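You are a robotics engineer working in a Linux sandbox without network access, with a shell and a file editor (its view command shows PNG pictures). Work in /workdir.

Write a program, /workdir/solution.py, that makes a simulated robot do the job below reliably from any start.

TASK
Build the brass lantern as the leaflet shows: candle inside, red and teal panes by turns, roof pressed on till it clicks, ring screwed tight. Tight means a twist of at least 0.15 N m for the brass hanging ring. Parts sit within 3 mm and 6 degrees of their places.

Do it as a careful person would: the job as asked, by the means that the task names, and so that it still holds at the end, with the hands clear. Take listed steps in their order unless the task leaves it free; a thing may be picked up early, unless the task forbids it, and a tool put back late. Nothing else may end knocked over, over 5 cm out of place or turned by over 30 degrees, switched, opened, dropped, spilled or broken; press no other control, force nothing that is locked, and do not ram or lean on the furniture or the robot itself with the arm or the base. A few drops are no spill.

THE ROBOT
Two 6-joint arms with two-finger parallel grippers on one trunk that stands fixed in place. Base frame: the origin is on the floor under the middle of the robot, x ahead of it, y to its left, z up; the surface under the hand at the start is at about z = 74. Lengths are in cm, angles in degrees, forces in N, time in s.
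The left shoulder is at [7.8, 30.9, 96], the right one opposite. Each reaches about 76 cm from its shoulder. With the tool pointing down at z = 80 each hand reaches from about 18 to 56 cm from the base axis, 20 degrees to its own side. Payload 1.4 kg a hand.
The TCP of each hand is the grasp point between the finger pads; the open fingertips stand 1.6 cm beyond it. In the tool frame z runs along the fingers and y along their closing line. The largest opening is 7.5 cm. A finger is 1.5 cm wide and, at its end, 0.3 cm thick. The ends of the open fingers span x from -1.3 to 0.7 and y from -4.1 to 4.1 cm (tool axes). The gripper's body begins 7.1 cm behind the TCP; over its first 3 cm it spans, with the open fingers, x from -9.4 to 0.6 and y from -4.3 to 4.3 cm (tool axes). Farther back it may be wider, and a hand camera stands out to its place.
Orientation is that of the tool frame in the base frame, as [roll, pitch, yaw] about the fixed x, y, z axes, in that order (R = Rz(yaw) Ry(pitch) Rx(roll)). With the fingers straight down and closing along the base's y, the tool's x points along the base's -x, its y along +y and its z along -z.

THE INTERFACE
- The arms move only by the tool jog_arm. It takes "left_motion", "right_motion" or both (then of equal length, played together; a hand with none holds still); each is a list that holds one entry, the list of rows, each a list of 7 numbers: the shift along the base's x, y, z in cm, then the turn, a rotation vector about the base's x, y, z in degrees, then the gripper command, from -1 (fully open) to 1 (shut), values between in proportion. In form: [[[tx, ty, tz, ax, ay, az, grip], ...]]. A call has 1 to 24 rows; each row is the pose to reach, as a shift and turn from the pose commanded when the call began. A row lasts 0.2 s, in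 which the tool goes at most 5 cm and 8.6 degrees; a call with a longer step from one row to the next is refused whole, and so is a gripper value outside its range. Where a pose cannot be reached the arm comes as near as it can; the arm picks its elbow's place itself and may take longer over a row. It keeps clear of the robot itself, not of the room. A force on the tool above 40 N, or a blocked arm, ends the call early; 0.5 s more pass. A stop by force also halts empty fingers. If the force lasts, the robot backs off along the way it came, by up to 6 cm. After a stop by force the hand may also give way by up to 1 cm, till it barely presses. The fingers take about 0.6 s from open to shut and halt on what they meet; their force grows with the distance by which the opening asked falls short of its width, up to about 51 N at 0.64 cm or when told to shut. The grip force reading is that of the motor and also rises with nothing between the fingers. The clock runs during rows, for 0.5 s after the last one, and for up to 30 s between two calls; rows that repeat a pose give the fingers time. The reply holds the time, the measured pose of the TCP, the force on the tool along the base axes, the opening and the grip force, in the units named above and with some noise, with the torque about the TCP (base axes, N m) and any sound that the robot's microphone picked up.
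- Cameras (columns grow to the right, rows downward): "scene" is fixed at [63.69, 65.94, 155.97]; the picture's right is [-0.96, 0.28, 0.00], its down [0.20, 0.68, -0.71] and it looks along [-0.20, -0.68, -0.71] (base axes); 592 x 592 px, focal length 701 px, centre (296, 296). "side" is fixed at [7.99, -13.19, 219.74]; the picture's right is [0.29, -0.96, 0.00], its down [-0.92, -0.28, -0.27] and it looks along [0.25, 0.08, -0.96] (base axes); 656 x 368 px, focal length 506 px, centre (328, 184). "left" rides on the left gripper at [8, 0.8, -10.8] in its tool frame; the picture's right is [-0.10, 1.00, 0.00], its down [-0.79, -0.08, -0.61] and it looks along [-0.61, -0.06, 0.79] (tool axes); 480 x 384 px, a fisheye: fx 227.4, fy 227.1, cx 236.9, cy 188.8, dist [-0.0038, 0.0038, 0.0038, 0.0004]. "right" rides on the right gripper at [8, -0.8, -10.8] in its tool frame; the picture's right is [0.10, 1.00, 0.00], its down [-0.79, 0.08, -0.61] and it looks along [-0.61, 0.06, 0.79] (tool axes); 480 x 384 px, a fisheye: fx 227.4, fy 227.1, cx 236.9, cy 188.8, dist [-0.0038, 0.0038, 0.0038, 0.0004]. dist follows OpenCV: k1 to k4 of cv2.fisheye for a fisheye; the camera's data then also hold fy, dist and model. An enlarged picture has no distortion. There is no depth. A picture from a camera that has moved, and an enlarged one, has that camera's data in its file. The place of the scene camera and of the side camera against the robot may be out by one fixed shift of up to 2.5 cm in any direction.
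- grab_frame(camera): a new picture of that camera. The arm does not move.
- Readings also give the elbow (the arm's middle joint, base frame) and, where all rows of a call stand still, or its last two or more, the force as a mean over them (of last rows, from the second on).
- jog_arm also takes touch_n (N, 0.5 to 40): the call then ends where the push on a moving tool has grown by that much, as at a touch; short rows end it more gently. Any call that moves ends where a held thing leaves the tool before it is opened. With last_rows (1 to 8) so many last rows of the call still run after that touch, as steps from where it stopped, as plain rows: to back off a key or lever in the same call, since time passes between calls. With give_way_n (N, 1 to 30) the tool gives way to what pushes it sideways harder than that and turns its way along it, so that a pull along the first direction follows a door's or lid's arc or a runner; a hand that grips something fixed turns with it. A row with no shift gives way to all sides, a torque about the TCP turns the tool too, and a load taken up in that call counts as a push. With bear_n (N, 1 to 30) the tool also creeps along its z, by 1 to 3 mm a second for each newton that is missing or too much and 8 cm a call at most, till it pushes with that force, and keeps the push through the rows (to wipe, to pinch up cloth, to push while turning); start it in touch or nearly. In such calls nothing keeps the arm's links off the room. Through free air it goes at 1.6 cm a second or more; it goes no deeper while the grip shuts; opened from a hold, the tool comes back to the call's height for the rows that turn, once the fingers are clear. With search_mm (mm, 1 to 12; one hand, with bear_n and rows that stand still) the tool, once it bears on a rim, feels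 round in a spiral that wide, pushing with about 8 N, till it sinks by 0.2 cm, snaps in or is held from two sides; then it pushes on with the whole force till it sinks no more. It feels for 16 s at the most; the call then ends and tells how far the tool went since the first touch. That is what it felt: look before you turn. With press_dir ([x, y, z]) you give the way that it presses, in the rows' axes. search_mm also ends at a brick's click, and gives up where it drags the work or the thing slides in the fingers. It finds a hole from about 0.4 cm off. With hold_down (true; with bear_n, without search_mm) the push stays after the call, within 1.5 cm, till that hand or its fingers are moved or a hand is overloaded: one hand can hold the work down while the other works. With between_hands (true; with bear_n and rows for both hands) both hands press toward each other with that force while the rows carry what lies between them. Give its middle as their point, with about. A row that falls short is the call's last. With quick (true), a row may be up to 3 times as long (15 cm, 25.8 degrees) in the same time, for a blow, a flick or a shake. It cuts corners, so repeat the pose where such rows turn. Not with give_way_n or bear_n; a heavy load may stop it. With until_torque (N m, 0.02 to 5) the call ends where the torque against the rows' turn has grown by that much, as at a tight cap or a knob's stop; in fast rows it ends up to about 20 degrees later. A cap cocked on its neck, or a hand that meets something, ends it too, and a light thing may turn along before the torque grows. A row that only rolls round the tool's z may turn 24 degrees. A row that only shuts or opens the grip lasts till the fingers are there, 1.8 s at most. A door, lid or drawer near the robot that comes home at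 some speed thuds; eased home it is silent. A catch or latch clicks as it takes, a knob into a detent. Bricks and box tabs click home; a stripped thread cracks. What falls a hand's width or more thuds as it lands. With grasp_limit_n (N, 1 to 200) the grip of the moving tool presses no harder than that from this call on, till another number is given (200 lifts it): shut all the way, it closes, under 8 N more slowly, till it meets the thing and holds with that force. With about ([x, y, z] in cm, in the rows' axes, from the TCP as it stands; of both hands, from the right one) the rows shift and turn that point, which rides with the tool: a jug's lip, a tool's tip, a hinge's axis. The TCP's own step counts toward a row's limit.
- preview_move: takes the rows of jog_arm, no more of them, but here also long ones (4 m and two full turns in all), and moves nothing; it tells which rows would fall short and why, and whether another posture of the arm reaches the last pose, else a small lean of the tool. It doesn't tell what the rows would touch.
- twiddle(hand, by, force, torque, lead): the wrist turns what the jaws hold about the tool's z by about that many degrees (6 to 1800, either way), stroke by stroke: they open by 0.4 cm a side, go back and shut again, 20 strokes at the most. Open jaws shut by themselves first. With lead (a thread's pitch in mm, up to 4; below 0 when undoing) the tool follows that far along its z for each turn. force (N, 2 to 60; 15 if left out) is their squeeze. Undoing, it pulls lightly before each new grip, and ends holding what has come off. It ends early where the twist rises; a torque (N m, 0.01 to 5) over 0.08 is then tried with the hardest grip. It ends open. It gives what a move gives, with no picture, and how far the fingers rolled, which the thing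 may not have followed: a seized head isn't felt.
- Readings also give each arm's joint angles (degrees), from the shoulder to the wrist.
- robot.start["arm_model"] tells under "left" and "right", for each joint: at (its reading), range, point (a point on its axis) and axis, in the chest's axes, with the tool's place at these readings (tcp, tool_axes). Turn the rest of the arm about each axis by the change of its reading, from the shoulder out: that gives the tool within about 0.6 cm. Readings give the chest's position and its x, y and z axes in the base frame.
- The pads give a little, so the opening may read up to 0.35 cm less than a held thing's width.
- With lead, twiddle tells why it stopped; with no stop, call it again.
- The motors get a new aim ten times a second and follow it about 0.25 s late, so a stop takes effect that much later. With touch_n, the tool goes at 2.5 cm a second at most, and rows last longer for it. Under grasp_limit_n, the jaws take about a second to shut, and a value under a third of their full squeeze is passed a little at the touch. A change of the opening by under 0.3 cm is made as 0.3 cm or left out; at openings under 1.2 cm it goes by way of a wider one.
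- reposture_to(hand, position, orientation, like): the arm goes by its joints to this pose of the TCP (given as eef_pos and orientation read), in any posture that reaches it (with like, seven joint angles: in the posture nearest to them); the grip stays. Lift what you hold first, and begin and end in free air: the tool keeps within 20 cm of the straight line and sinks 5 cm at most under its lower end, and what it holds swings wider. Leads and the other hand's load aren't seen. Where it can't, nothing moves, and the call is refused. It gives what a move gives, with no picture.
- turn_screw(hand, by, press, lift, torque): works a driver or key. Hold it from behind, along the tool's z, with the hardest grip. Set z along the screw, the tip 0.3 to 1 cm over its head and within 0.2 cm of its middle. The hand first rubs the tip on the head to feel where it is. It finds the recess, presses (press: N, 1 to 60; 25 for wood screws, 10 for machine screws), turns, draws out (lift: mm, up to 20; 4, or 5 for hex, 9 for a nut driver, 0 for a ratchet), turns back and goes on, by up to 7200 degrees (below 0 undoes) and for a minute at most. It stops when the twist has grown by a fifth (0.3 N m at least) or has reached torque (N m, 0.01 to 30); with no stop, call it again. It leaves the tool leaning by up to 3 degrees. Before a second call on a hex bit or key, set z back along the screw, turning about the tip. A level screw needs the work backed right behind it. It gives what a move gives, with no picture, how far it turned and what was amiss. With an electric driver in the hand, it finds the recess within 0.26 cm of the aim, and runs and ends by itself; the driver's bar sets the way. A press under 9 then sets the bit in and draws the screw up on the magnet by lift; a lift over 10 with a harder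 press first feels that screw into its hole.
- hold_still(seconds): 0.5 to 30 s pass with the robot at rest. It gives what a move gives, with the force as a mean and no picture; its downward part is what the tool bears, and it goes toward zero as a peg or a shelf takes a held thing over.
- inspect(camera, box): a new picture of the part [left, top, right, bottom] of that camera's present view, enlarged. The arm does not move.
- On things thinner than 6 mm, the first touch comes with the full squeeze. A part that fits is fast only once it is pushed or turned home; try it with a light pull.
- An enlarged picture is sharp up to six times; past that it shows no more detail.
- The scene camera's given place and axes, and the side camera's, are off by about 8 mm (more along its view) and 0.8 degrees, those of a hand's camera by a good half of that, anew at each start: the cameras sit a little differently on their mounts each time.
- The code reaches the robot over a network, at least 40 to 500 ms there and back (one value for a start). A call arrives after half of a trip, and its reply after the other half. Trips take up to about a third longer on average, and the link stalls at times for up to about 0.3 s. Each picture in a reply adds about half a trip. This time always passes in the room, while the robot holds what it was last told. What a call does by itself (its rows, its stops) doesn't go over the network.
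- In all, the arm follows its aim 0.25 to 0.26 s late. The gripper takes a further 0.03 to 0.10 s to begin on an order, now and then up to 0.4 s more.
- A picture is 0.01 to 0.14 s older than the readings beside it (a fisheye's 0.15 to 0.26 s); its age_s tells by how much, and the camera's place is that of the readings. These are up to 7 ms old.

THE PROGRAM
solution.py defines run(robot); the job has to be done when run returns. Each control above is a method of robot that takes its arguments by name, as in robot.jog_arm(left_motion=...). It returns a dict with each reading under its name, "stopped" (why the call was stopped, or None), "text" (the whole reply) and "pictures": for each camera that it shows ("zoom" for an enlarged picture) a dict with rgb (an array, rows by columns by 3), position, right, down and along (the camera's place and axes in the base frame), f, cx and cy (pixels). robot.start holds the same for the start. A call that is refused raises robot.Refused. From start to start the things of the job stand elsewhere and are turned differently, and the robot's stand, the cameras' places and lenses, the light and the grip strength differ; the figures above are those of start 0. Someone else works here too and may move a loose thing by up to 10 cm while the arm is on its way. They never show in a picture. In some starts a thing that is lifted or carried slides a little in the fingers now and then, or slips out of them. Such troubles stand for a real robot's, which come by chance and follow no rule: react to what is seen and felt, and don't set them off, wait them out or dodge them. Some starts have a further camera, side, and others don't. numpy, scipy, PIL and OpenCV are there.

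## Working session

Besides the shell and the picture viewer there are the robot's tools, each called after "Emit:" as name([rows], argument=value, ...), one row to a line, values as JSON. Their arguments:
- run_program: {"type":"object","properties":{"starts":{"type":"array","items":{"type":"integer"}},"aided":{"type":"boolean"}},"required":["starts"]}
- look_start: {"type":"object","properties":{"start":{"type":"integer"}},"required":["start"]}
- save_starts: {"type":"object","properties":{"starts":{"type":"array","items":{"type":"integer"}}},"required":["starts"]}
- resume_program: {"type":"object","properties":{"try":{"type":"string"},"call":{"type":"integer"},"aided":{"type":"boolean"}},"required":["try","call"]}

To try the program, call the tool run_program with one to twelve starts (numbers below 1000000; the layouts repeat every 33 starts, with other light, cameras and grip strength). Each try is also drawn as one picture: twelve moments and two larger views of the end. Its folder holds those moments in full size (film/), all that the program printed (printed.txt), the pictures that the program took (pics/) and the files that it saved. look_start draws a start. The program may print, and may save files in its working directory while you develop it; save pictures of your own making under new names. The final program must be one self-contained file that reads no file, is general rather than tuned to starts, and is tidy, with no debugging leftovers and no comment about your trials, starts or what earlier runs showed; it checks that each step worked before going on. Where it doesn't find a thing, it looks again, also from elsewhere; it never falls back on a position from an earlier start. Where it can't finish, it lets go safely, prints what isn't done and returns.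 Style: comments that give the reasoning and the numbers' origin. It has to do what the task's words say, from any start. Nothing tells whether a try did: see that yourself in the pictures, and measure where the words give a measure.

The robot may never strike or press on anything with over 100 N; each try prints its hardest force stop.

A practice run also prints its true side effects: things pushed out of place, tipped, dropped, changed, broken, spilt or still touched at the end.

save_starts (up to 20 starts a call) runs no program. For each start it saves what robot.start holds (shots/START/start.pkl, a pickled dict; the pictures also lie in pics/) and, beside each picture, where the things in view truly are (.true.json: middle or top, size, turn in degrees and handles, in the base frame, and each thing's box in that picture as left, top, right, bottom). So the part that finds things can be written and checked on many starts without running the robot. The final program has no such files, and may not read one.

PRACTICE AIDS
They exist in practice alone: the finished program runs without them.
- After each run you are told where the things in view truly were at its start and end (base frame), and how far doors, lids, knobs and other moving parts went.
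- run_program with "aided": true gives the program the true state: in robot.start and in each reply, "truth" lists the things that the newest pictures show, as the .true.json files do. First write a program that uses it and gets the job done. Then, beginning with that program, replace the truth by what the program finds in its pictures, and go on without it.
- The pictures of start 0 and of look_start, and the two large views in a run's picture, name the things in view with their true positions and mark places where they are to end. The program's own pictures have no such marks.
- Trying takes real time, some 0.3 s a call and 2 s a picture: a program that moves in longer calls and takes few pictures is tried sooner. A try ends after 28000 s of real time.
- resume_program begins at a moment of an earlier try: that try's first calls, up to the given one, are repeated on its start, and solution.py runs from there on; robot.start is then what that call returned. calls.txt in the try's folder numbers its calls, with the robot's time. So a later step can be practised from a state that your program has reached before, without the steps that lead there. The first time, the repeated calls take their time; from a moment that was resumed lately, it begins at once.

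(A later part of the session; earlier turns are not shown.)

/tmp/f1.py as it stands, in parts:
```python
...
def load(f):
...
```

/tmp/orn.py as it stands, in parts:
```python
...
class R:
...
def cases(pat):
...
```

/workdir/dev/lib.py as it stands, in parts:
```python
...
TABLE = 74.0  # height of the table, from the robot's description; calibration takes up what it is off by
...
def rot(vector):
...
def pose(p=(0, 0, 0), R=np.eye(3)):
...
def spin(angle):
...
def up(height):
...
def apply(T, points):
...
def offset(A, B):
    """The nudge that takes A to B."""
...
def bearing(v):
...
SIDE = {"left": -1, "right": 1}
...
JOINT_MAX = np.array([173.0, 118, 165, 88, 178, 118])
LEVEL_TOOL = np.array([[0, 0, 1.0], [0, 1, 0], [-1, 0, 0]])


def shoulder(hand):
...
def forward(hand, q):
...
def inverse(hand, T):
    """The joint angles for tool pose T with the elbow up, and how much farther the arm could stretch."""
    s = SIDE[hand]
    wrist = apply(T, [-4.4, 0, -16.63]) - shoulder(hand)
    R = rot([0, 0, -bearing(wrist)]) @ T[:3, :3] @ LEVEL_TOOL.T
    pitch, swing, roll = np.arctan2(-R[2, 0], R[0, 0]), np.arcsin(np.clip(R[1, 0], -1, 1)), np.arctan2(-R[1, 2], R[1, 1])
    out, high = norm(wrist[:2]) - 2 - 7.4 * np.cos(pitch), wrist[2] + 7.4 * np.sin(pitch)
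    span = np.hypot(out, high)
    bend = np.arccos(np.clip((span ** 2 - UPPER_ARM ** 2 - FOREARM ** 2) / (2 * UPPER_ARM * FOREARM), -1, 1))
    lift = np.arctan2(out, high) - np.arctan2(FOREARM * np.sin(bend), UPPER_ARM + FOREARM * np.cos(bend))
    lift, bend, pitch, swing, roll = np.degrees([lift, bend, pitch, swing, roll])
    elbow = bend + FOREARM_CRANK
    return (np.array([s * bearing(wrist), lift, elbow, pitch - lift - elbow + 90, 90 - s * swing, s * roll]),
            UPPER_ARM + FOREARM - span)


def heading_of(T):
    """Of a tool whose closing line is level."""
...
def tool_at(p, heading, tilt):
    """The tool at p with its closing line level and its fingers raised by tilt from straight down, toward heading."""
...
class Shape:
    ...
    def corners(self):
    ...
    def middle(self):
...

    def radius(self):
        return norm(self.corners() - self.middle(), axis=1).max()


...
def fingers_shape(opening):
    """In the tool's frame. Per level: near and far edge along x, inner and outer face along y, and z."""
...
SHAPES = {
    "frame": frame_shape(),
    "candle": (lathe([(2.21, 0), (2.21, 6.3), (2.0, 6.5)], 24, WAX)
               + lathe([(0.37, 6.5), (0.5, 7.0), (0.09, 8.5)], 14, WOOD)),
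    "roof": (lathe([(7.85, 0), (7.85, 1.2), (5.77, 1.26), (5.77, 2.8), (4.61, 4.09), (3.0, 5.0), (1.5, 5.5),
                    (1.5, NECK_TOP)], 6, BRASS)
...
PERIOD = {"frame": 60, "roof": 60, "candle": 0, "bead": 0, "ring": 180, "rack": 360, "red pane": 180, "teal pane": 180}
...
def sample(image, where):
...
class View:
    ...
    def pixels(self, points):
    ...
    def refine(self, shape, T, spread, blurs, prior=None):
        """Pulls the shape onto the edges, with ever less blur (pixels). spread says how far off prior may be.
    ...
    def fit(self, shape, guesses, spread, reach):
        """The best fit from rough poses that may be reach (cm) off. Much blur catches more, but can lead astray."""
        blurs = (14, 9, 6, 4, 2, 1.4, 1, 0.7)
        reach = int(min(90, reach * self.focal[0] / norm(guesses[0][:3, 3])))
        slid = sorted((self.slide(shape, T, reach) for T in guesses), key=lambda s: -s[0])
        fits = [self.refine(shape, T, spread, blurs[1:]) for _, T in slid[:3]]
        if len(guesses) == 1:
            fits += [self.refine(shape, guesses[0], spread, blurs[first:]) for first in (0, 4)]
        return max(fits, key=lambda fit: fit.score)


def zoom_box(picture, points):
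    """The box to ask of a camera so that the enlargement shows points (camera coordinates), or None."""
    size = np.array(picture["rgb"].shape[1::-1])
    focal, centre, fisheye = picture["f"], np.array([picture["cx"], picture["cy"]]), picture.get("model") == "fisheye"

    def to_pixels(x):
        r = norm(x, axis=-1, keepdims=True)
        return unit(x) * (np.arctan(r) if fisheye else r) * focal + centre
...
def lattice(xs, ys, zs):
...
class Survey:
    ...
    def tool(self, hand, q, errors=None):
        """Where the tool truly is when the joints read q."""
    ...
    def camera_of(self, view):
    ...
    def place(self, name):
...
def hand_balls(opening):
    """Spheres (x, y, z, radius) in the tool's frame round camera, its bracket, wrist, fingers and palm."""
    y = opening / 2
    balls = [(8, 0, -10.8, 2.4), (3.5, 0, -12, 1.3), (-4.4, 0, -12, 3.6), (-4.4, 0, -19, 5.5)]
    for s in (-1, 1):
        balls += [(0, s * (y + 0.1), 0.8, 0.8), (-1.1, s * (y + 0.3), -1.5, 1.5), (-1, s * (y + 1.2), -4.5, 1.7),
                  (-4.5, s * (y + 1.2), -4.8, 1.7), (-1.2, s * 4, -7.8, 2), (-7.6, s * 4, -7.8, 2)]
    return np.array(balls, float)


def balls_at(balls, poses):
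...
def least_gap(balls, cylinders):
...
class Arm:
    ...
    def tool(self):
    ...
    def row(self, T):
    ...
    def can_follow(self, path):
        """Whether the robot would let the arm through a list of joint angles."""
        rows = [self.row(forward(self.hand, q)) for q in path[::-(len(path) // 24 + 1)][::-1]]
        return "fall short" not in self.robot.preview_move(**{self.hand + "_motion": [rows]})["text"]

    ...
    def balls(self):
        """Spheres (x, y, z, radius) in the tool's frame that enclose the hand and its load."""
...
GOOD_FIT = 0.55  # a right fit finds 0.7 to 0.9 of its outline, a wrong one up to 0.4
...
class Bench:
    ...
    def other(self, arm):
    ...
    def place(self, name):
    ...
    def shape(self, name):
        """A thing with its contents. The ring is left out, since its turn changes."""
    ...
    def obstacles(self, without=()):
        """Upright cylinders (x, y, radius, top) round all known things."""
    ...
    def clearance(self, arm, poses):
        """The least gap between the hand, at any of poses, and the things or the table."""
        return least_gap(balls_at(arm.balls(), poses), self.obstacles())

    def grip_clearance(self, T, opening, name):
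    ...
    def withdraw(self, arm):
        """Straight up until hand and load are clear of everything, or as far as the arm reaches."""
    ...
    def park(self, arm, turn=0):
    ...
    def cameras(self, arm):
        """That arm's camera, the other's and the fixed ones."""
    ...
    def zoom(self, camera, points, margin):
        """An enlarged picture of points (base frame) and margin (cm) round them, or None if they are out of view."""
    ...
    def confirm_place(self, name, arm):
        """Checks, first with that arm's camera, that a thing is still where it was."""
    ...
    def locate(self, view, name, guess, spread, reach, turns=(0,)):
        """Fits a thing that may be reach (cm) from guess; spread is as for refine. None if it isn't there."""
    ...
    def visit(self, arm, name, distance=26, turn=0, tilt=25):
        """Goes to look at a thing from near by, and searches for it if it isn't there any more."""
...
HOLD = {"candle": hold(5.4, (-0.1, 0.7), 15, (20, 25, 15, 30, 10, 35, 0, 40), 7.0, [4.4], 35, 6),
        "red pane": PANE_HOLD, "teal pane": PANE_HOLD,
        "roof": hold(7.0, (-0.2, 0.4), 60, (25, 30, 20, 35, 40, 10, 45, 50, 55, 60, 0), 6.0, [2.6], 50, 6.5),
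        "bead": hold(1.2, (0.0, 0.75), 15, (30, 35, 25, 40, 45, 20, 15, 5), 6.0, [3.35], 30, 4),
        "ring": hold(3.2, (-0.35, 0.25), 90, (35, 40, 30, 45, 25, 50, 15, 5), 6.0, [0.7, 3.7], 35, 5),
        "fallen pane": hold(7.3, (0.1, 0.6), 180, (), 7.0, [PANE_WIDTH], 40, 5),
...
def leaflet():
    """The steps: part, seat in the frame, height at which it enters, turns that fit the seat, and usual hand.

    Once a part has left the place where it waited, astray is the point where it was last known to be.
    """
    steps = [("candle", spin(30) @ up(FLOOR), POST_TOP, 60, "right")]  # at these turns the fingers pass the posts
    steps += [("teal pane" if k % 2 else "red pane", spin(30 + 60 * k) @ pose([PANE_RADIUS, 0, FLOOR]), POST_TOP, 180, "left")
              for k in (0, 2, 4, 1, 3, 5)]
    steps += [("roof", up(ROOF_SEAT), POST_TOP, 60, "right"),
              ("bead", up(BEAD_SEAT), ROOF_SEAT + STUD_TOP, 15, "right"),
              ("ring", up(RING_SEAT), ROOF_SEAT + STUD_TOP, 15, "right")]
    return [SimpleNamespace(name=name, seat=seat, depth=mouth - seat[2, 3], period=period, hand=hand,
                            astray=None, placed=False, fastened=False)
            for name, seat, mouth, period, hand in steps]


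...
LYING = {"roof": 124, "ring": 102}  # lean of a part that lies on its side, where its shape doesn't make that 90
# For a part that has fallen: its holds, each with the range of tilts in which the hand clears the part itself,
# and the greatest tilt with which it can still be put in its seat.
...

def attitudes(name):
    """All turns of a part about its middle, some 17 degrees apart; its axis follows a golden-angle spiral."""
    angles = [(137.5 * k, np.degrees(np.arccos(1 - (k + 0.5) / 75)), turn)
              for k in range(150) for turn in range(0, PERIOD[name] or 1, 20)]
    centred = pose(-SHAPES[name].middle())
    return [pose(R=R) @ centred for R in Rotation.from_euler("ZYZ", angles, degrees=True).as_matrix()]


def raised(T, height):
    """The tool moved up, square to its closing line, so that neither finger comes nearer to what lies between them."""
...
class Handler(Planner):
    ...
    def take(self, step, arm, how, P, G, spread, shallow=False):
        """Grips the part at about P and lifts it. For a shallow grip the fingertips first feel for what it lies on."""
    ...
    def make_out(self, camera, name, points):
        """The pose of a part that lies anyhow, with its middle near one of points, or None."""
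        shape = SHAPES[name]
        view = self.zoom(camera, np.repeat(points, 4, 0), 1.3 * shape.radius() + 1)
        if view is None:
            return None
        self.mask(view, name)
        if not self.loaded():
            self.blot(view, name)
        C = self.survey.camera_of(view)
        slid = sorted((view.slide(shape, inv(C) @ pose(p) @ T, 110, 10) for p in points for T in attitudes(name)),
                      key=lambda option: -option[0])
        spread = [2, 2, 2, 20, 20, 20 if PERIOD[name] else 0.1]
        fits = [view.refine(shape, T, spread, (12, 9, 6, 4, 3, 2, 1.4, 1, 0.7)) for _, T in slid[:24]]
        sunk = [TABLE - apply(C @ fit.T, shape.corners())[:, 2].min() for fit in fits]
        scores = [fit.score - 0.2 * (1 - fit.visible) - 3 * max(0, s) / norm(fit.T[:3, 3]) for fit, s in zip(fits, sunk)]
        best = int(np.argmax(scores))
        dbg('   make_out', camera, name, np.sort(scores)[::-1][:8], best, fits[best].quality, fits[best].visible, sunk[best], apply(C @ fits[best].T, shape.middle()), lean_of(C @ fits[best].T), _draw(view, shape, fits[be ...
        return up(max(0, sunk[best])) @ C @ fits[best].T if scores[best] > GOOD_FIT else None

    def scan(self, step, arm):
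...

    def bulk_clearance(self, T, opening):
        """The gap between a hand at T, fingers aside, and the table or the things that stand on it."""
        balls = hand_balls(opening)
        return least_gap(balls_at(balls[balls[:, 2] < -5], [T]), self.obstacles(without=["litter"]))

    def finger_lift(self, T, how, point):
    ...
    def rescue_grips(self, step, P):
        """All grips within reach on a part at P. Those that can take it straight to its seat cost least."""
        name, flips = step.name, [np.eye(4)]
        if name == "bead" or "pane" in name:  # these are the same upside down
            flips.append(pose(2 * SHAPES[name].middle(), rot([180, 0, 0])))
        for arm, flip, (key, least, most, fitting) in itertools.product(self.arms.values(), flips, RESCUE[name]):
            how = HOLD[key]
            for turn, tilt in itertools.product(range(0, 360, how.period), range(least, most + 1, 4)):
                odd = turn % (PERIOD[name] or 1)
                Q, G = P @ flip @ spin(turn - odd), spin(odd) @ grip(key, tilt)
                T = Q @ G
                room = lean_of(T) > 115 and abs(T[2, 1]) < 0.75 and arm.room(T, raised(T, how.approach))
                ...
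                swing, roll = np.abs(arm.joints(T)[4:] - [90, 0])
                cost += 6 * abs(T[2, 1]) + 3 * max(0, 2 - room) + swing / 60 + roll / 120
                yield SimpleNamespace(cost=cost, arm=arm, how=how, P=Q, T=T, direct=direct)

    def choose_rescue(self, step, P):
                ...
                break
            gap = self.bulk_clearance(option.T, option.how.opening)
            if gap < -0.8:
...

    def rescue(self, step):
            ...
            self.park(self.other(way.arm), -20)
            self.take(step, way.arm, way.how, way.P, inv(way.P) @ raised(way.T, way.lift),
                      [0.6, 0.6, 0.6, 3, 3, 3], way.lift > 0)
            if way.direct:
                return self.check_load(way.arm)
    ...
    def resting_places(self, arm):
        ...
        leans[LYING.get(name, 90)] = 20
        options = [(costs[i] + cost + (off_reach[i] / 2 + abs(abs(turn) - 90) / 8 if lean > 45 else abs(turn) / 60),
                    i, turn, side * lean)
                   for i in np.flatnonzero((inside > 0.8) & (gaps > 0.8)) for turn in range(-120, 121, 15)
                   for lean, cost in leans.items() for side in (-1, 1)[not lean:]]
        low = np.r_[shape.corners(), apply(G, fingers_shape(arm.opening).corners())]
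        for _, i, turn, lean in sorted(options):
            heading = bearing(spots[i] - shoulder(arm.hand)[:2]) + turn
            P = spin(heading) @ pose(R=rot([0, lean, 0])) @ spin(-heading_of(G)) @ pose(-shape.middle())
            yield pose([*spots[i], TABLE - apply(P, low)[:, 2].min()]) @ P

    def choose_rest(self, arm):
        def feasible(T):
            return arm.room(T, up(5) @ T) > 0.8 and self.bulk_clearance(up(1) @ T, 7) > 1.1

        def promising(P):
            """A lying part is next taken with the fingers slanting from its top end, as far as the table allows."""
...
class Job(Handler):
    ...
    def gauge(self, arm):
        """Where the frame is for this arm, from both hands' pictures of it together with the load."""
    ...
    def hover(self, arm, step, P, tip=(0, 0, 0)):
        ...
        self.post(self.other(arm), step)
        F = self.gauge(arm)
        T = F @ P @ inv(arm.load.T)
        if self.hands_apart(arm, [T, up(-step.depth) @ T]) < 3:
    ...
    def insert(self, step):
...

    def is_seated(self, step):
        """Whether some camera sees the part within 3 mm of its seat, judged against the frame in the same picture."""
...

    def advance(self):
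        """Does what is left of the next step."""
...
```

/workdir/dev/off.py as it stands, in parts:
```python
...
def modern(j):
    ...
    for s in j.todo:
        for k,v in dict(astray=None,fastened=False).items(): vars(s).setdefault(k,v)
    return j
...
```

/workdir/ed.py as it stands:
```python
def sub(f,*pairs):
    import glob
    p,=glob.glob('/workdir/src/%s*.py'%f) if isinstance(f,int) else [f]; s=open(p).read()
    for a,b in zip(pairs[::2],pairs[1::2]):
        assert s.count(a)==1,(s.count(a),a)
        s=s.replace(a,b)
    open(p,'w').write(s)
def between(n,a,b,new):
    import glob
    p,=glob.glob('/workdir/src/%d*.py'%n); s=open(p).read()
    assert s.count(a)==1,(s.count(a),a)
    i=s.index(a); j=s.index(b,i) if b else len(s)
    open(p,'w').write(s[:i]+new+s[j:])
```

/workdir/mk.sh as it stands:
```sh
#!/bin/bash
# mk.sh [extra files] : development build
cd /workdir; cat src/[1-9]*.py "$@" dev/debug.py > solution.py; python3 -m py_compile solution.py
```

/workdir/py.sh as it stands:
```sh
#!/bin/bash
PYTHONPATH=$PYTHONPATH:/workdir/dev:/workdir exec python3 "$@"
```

View /tmp/m.jpg

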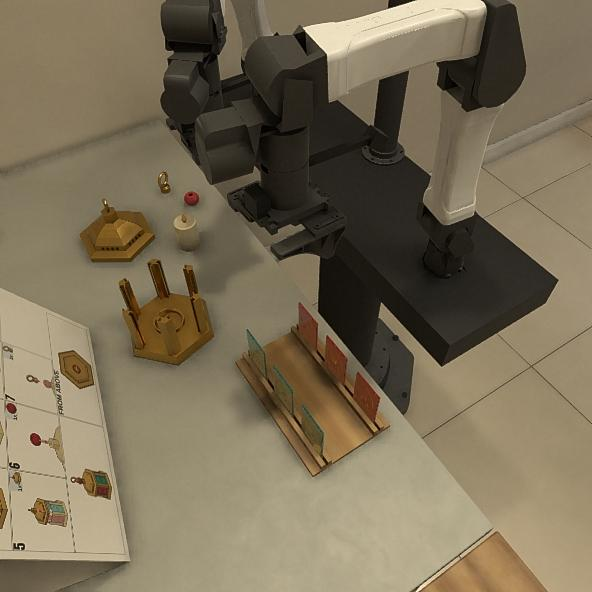

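```bash
cd /workdir && cp -r src /tmp/src_017 && cat > /tmp/e.py <<'E'
from ed import *
sub(1,'''LEVEL_TOOL = np.array([[0, 0, 1.0], [0, 1, 0], [-1, 0, 0]])
''','''LEVEL_TOOL = np.array([[0, 0, 1.0], [0, 1, 0], [-1, 0, 0]])
WRIST = (-4.4, 0, -16.63)  # where the last two axes meet, in the tool's frame
''','apply(T, [-4.4, 0, -16.63]) - shoulder(hand)','apply(T, WRIST) - shoulder(hand)',
'''    pitch, swing, roll = np.arctan2(-R[2, 0], R[0, 0]), np.arcsin(np.clip(R[1, 0], -1, 1)), np.arctan2(-R[1, 2], R[1, 1])
''','''    pitch, roll = np.arctan2(-R[2, 0], R[0, 0]), np.arctan2(-R[1, 2], R[1, 1])
    swing = np.arcsin(np.clip(R[1, 0], -1, 1))
''')
sub(2,'''    def radius(self):
''','''    def upended(self):
        """The pose that stands it on its head in the same place."""
        return pose(2 * self.middle(), rot([180, 0, 0]))

    def radius(self):
''')
sub(3,'''        return max(fits, key=lambda fit: fit.score)
''','''        return max(fits, key=lambda fit: fit.score)

    def arch_strength(self, T):
        """How clearly the pointed gold arch shows at the top of a pane at T."""
        y = np.linspace(-1.6, 1.6, 30)
        arch = np.c_[0 * y, y, np.interp(abs(y), [0, 0.75, 1.62], [8.7, 7.75, 7.0])]
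        lines = norm(self.soft - cv2.GaussianBlur(self.soft, (0, 0), 3), axis=2)
        shifts = 0.06 * lattice([0], range(-4, 5), range(-8, 9))[:, None]
        return np.median(sample(lines, self.pixels(apply(T, arch + shifts))), axis=1).max()
''')
sub(5,'''(-1.2, s * 4, -7.8, 2), (-7.6, s * 4, -7.8, 2)]
    return np.array(balls, float)
''','''(-8.4, s * (y + 1.3), -6.8, 1.7), (-1.2, s * 4, -7.8, 2),
                  (-7.6, s * 4, -7.8, 2)]
    return np.array(balls, float)


def motor_ball(hand, T):
    """The sphere round the wrist's motor, which stands out beside the hand and doesn't roll with it."""
    return [*apply(T @ pose(WRIST) @ spin(-SIDE[hand] * inverse(hand, T)[0][5]), [-7, 0, 0]), 4.4]
''',
'''        """Whether the robot would let the arm through a list of joint angles."""
        rows = [self.row(forward(self.hand, q)) for q in path[::-(len(path) // 24 + 1)][::-1]]
''','''        """Whether the robot would let the arm through a list of joint angles. Rows wrap round at half a turn."""
        rows = (self.row(forward(self.hand, q)) for q in path[::-(len(path) // 24 + 1)][::-1])
        rows = list(itertools.takewhile(lambda row: norm(row[3:6]) < 160, rows))
''')
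sub(6,'''        return least_gap(balls_at(arm.balls(), poses), self.obstacles())
''','''        balls = np.r_[balls_at(arm.balls(), poses), [motor_ball(arm.hand, T) for T in poses]]
        return least_gap(balls, self.obstacles())
''')
sub(7,'astray=None, placed=False, fastened=False)','astray=None, placed=False, fastened=False, entries=0, failed_grips=[])')
sub(8,'''        fits = [view.refine(shape, T, spread, (12, 9, 6, 4, 3, 2, 1.4, 1, 0.7)) for _, T in slid[:24]]
''','''        count = 24 if PERIOD[name] else 150  # a round part's outline says little about its attitude
        fits = [view.refine(shape, T, spread, (12, 9, 6, 4, 3, 2, 1.4, 1, 0.7)) for _, T in slid[:count]]
''','''        return up(max(0, sunk[best])) @ C @ fits[best].T if scores[best] > GOOD_FIT else None
''','''        T = fits[best].T
        if "pane" in name:
            T = max(T, T @ shape.upended(), key=view.arch_strength)
        return up(max(0, sunk[best])) @ C @ T if scores[best] > GOOD_FIT + 0.05 else None
''','''    def bulk_clearance(self, T, opening):
''','''    def bulk_clearance(self, arm, T, opening):
''','''        return least_gap(balls_at(balls[balls[:, 2] < -5], [T]), self.obstacles(without=["litter"]))
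''','''        balls = np.r_[balls_at(balls[balls[:, 2] < -5], [T]), [motor_ball(arm.hand, T)]]
        return least_gap(balls, self.obstacles(without=["litter"]))
''','self.bulk_clearance(option.T, ','self.bulk_clearance(option.arm, option.T, ','self.bulk_clearance(up(1) @ T, 7)','self.bulk_clearance(arm, up(1) @ T, 7)',
'''        name, flips = step.name, [np.eye(4)]
        if name == "bead" or "pane" in name:  # these are the same upside down
            flips.append(pose(2 * SHAPES[name].middle(), rot([180, 0, 0])))
        for arm, flip, (key, least, most, fitting) in itertools.product(self.arms.values(), flips, RESCUE[name]):
            how = HOLD[key]
''','''        name = step.name
        for arm, (key, upended, least, most, fitting) in itertools.product(self.arms.values(), RESCUE[name]):
            how, flip = HOLD[key], SHAPES[name].upended() if upended else np.eye(4)
''','''                cost += 6 * abs(T[2, 1]) + 3 * max(0, 2 - room) + swing / 60 + roll / 120
''','''                cost += 6 * abs(T[2, 1]) + 3 * max(0, 2 - room) + swing / 60 + roll / 120 + 2 * (fitting < 0)
                cost += 5 * sum(norm(offset(failed, T)[3:]) < 14 for failed in step.failed_grips)
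''','''            self.take(step, way.arm, way.how, way.P, inv(way.P) @ raised(way.T, way.lift),
                      [0.6, 0.6, 0.6, 3, 3, 3], way.lift > 0)
''','''            step.failed_grips.append(way.T)  # until it has worked
            self.take(step, way.arm, way.how, way.P, inv(way.P) @ raised(way.T, way.lift),
                      [0.6, 0.6, 0.6, 3, 3, 3], way.lift > 0)
            step.failed_grips.pop()
''','''        low = np.r_[shape.corners(), apply(G, fingers_shape(arm.opening).corners())]
        for _, i, turn, lean in sorted(options):
            heading = bearing(spots[i] - shoulder(arm.hand)[:2]) + turn
            P = spin(heading) @ pose(R=rot([0, lean, 0])) @ spin(-heading_of(G)) @ pose(-shape.middle())
            yield pose([*spots[i], TABLE - apply(P, low)[:, 2].min()]) @ P
''','''        low = np.r_[shape.corners(), apply(G, fingers_shape(arm.opening).corners())]

        def resting(i, turn, R):
            P = spin(bearing(spots[i] - shoulder(arm.hand)[:2]) + turn) @ pose(R=R) @ pose(-shape.middle())
            return pose([*spots[i], TABLE - apply(P, low)[:, 2].min()]) @ P

        for _, i, turn, lean in sorted(options):
            yield resting(i, turn, rot([0, lean, 0]) @ rot([0, 0, -heading_of(G)]))
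        for i in sorted(free, key=lambda i: costs[i]):  # failing all that, as it hangs from an upright tool
            yield resting(i, 0, (tool_at([0, 0, 0], 0, 10) @ arm.load.T)[:3, :3])
''','''        options = [(costs[i] + cost + (off_reach''','''        free = np.flatnonzero((inside > 0.8) & (gaps > 0.8))
        options = [(costs[i] + cost + (off_reach''','for i in np.flatnonzero((inside > 0.8) & (gaps > 0.8)) for turn','for i in free for turn')
between(8,'# For a part that has fallen: its holds','def attitudes','''# For a part that has fallen: its holds, each with whether it is on the upended part, the range of tilts in which
# the hand clears the part itself, and the greatest tilt with which it can still be put in its seat (-1: none).
PANE_RESCUE = [("fallen pane", False, -140, 140, 58), ("fallen pane", True, -140, 140, -1)]
RESCUE = {"red pane": PANE_RESCUE, "teal pane": PANE_RESCUE,
          "candle": [("candle", False, -140, 140, 40)],
          "roof": [("roof", False, -64, 104, 60), ("stud", False, -88, 120, -1)],
          "bead": [("bead", False, -140, 140, 72), ("bead", True, -140, 140, 72)],
          "ring": [("ring", False, -140, 140, 72)]}


''')
sub(9,'''        F = self.gauge(arm)
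        T = F @ P''','''        # Distance from the hand's camera is known least well, so further tries aim a little short, then long.
        aim = rot([0, 0, heading_of(arm.tool())])[:, 0] * (0, -0.12, 0.12)[step.entries % 3]
        F = pose(aim) @ self.gauge(arm)
        step.entries += 1
        T = F @ P''')
between(9,'    def is_seated','    def advance','''    def sees_seated(self, camera, step):
        """Whether a camera sees the part within 3 mm of its seat, judged against the frame in the same picture."""
        F = self.place("frame")
        turns, play = (range(0, 180, 15), 8) if step.name == "ring" else ((0,), 0.5)
        points = np.r_[apply(F, SHAPES["frame"].corners()), apply(F @ step.seat, SHAPES[step.name].corners())]
        view = self.zoom(camera, points, 1.0)
        frame = view and self.locate(view, "frame", F, [0.4, 0.4, 0.2, 0.3, 0.3, 2], 1.0)
        seat = frame and self.survey.camera_of(view) @ frame.T @ step.seat
        part = frame and self.locate(view, step.name, seat, [0.12, 0.12, 0.3, 0.5, 0.5, play], 0.5, turns)
        return part and norm(offset(frame.T @ step.seat, part.T)[:3]) < 0.3

    def is_seated(self, step):
        """Looks from where the cameras are, then with each hand from near by."""
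        for arm in self.arms.values():
            self.withdraw(arm)
        watcher = max(self.arms.values(), key=lambda arm: norm(offset(self.place("frame"), arm.tool())[:2]))
        self.confirm_place("frame", watcher)
        if any(self.sees_seated(camera, step) for camera in self.cameras(watcher)):
            return True
        for arm in (self.other(watcher), watcher):
            self.park(self.other(arm))
            self.visit(arm, "frame", 30)
            if self.sees_seated(arm.hand, step):
                return True
        return False

''')
E
./py.sh /tmp/e.py && sed -i "s/dict(astray=None,fastened=False)/dict(astray=None,fastened=False,entries=0,failed_grips=[])/" dev/off.py && cat > /tmp/b.py <<'E'
import sys; sys.path.insert(0,'/tmp')
from orn import *
import time
lib.VERB=1
for t,n,j,cam,name,p in cases('bead|candle|ring|roof'):
    t0=time.time(); P=j.make_out(cam,name,[p+[.5,-.4,0]]); print(t,n,round(time.time()-t0,1))
E
./py.sh /tmp/b.py | paste - - | cut -c1-200
```

```text
   make_out right candle [0.8  0.8  0.8  0.8  0.79 0.79 0.77 0.61] 45 0.8694831415548631 1.0 -0.16215989023359612 [ 34.81 -36.37  78.43] 0.4780673541392796 None	017_start0 132 5.2
   make_out right roof [0.74 0.74 0.74 0.74 0.74 0.74 0.73 0.73] 23 0.8037513713231274 1.0 0.015367226986796823 [ 55.9  -42.04  79.39] 0.4498673159879521 None	017_start0 993 2.1
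   make_out right bead [0.8  0.79 0.78 0.78 0.78 0.72 0.72 0.72] 93 0.8804466578985234 1.0 -0.09869099678256532 [ 35.24 -17.67  75.32] 179.10844124242684 None	017_start0 1068 6.5
   make_out right ring [0.8  0.8  0.78 0.4  0.4  0.38 0.38 0.38] 23 0.8696109605257475 1.0 0.044038255071072285 [ 41.52 -42.67  76.49] 0.5251975680271316 None	017_start0 1127 6.2
   make_out right candle [0.77 0.76 0.76 0.75 0.74 0.6  0.59 0.59] 17 0.8459411514322258 1.0 -0.20781229493491082 [ 45.4  -18.35  78.47] 0.3469443975446197 None	017_start2 115 5.4
   make_out right roof [0.81 0.81 0.81 0.81 0.81 0.81 0.81 0.81] 19 0.9041427205540982 1.0 0.05000724793525535 [ 69.24 -31.15  79.32] 0.1428342557152931 None	017_start2 762 2.2
   make_out right bead [0.76 0.75 0.75 0.73 0.72 0.72 0.72 0.72] 21 0.8435034758117591 1.0 0.19769614104141908 [ 45.04 -26.6   75.01] 0.3384397389364192 None	017_start2 837 6.4
   make_out right ring [0.77 0.77 0.74 0.48 0.47 0.4  0.36 0.35] 1 0.8459813874871088 1.0 0.1904480009312408 [ 52.32 -24.23  76.34] 0.313071399288991 None	017_start2 898 6.2
   make_out right candle [0.79 0.79 0.78 0.78 0.78 0.64 0.61 0.6 ] 11 0.845594016040671 1.0 -0.24135199506150684 [33.52 -7.06 78.5 ] 0.12678268759393668 None	017_start8 102 5.3
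   make_out right roof [0.7  0.69 0.69 0.69 0.69 0.69 0.69 0.69] 2 0.7763517679044031 1.0 0.0487041934615462 [ 44.87 -31.46  79.34] 0.31075042287339005 None	017_start8 856 2.3
   make_out right bead [0.76 0.76 0.76 0.75 0.73 0.72 0.72 0.72] 76 0.8466868058385594 1.0 -0.10510893899927964 [ 32.13 -20.2   75.33] 1.318488532439145 None	017_start8 942 6.3
   make_out right bead [0.76 0.75 0.74 0.73 0.73 0.73 0.72 0.72] 4 0.7879849953286647 1.0 0.12301058106513096 [ 38.55 -20.21  75.53] 126.78921224395724 None	017_start8 974 6.4
   make_out right ring [0.81 0.8  0.79 0.46 0.44 0.44 0.37 0.35] 5 0.8757146494770849 1.0 0.12499992197514587 [ 47.03 -37.93  76.41] 0.5547439334175441 None	017_start8 1032 5.7
   make_out right candle [0.79 0.78 0.78 0.77 0.63 0.63 0.6  0.5 ] 38 0.8684699103556278 1.0 -0.30288233216842286 [ 34.29 -10.78  78.56] 0.234605946067697 None	017_start13 112 5.1
   make_out right roof [0.69 0.69 0.69 0.69 0.69 0.69 0.69 0.69] 1 0.7596178950781594 1.0 0.1017918477351003 [ 44.87 -19.61  79.29] 0.3527917155233038 None	017_start13 1327 2.0
   make_out right bead [0.72 0.72 0.72 0.71 0.71 0.71 0.71 0.7 ] 98 0.7910924215094892 1.0 -0.328530272483718 [ 30.89 -19.8   75.56] 178.4286833128844 None	017_start13 1399 6.4
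   make_out right bead [0.71 0.7  0.69 0.61 0.61 0.6  0.6  0.6 ] 83 0.7608624732902243 0.9215686274509803 -0.49581403483352915 [ 30.29 -20.41  75.73] 1.7466999877392444 None	017_start13 1415 6.6
```

```bash
cd /workdir && grep -l "held thing left" runs/016_start*/log.txt; ls -d runs/016* | tr '\n' ' '; ./mk.sh
```

```text
runs/016_start10/log.txt
runs/016_start6/log.txt
runs/016_start7/log.txt
runs/016_start10 runs/016_start11 runs/016_start14 runs/016_start15 runs/016_start16 runs/016_start17 runs/016_start19 runs/016_start3 runs/016_start4 runs/016_start5 runs/016_start6 runs/016_start7 
```

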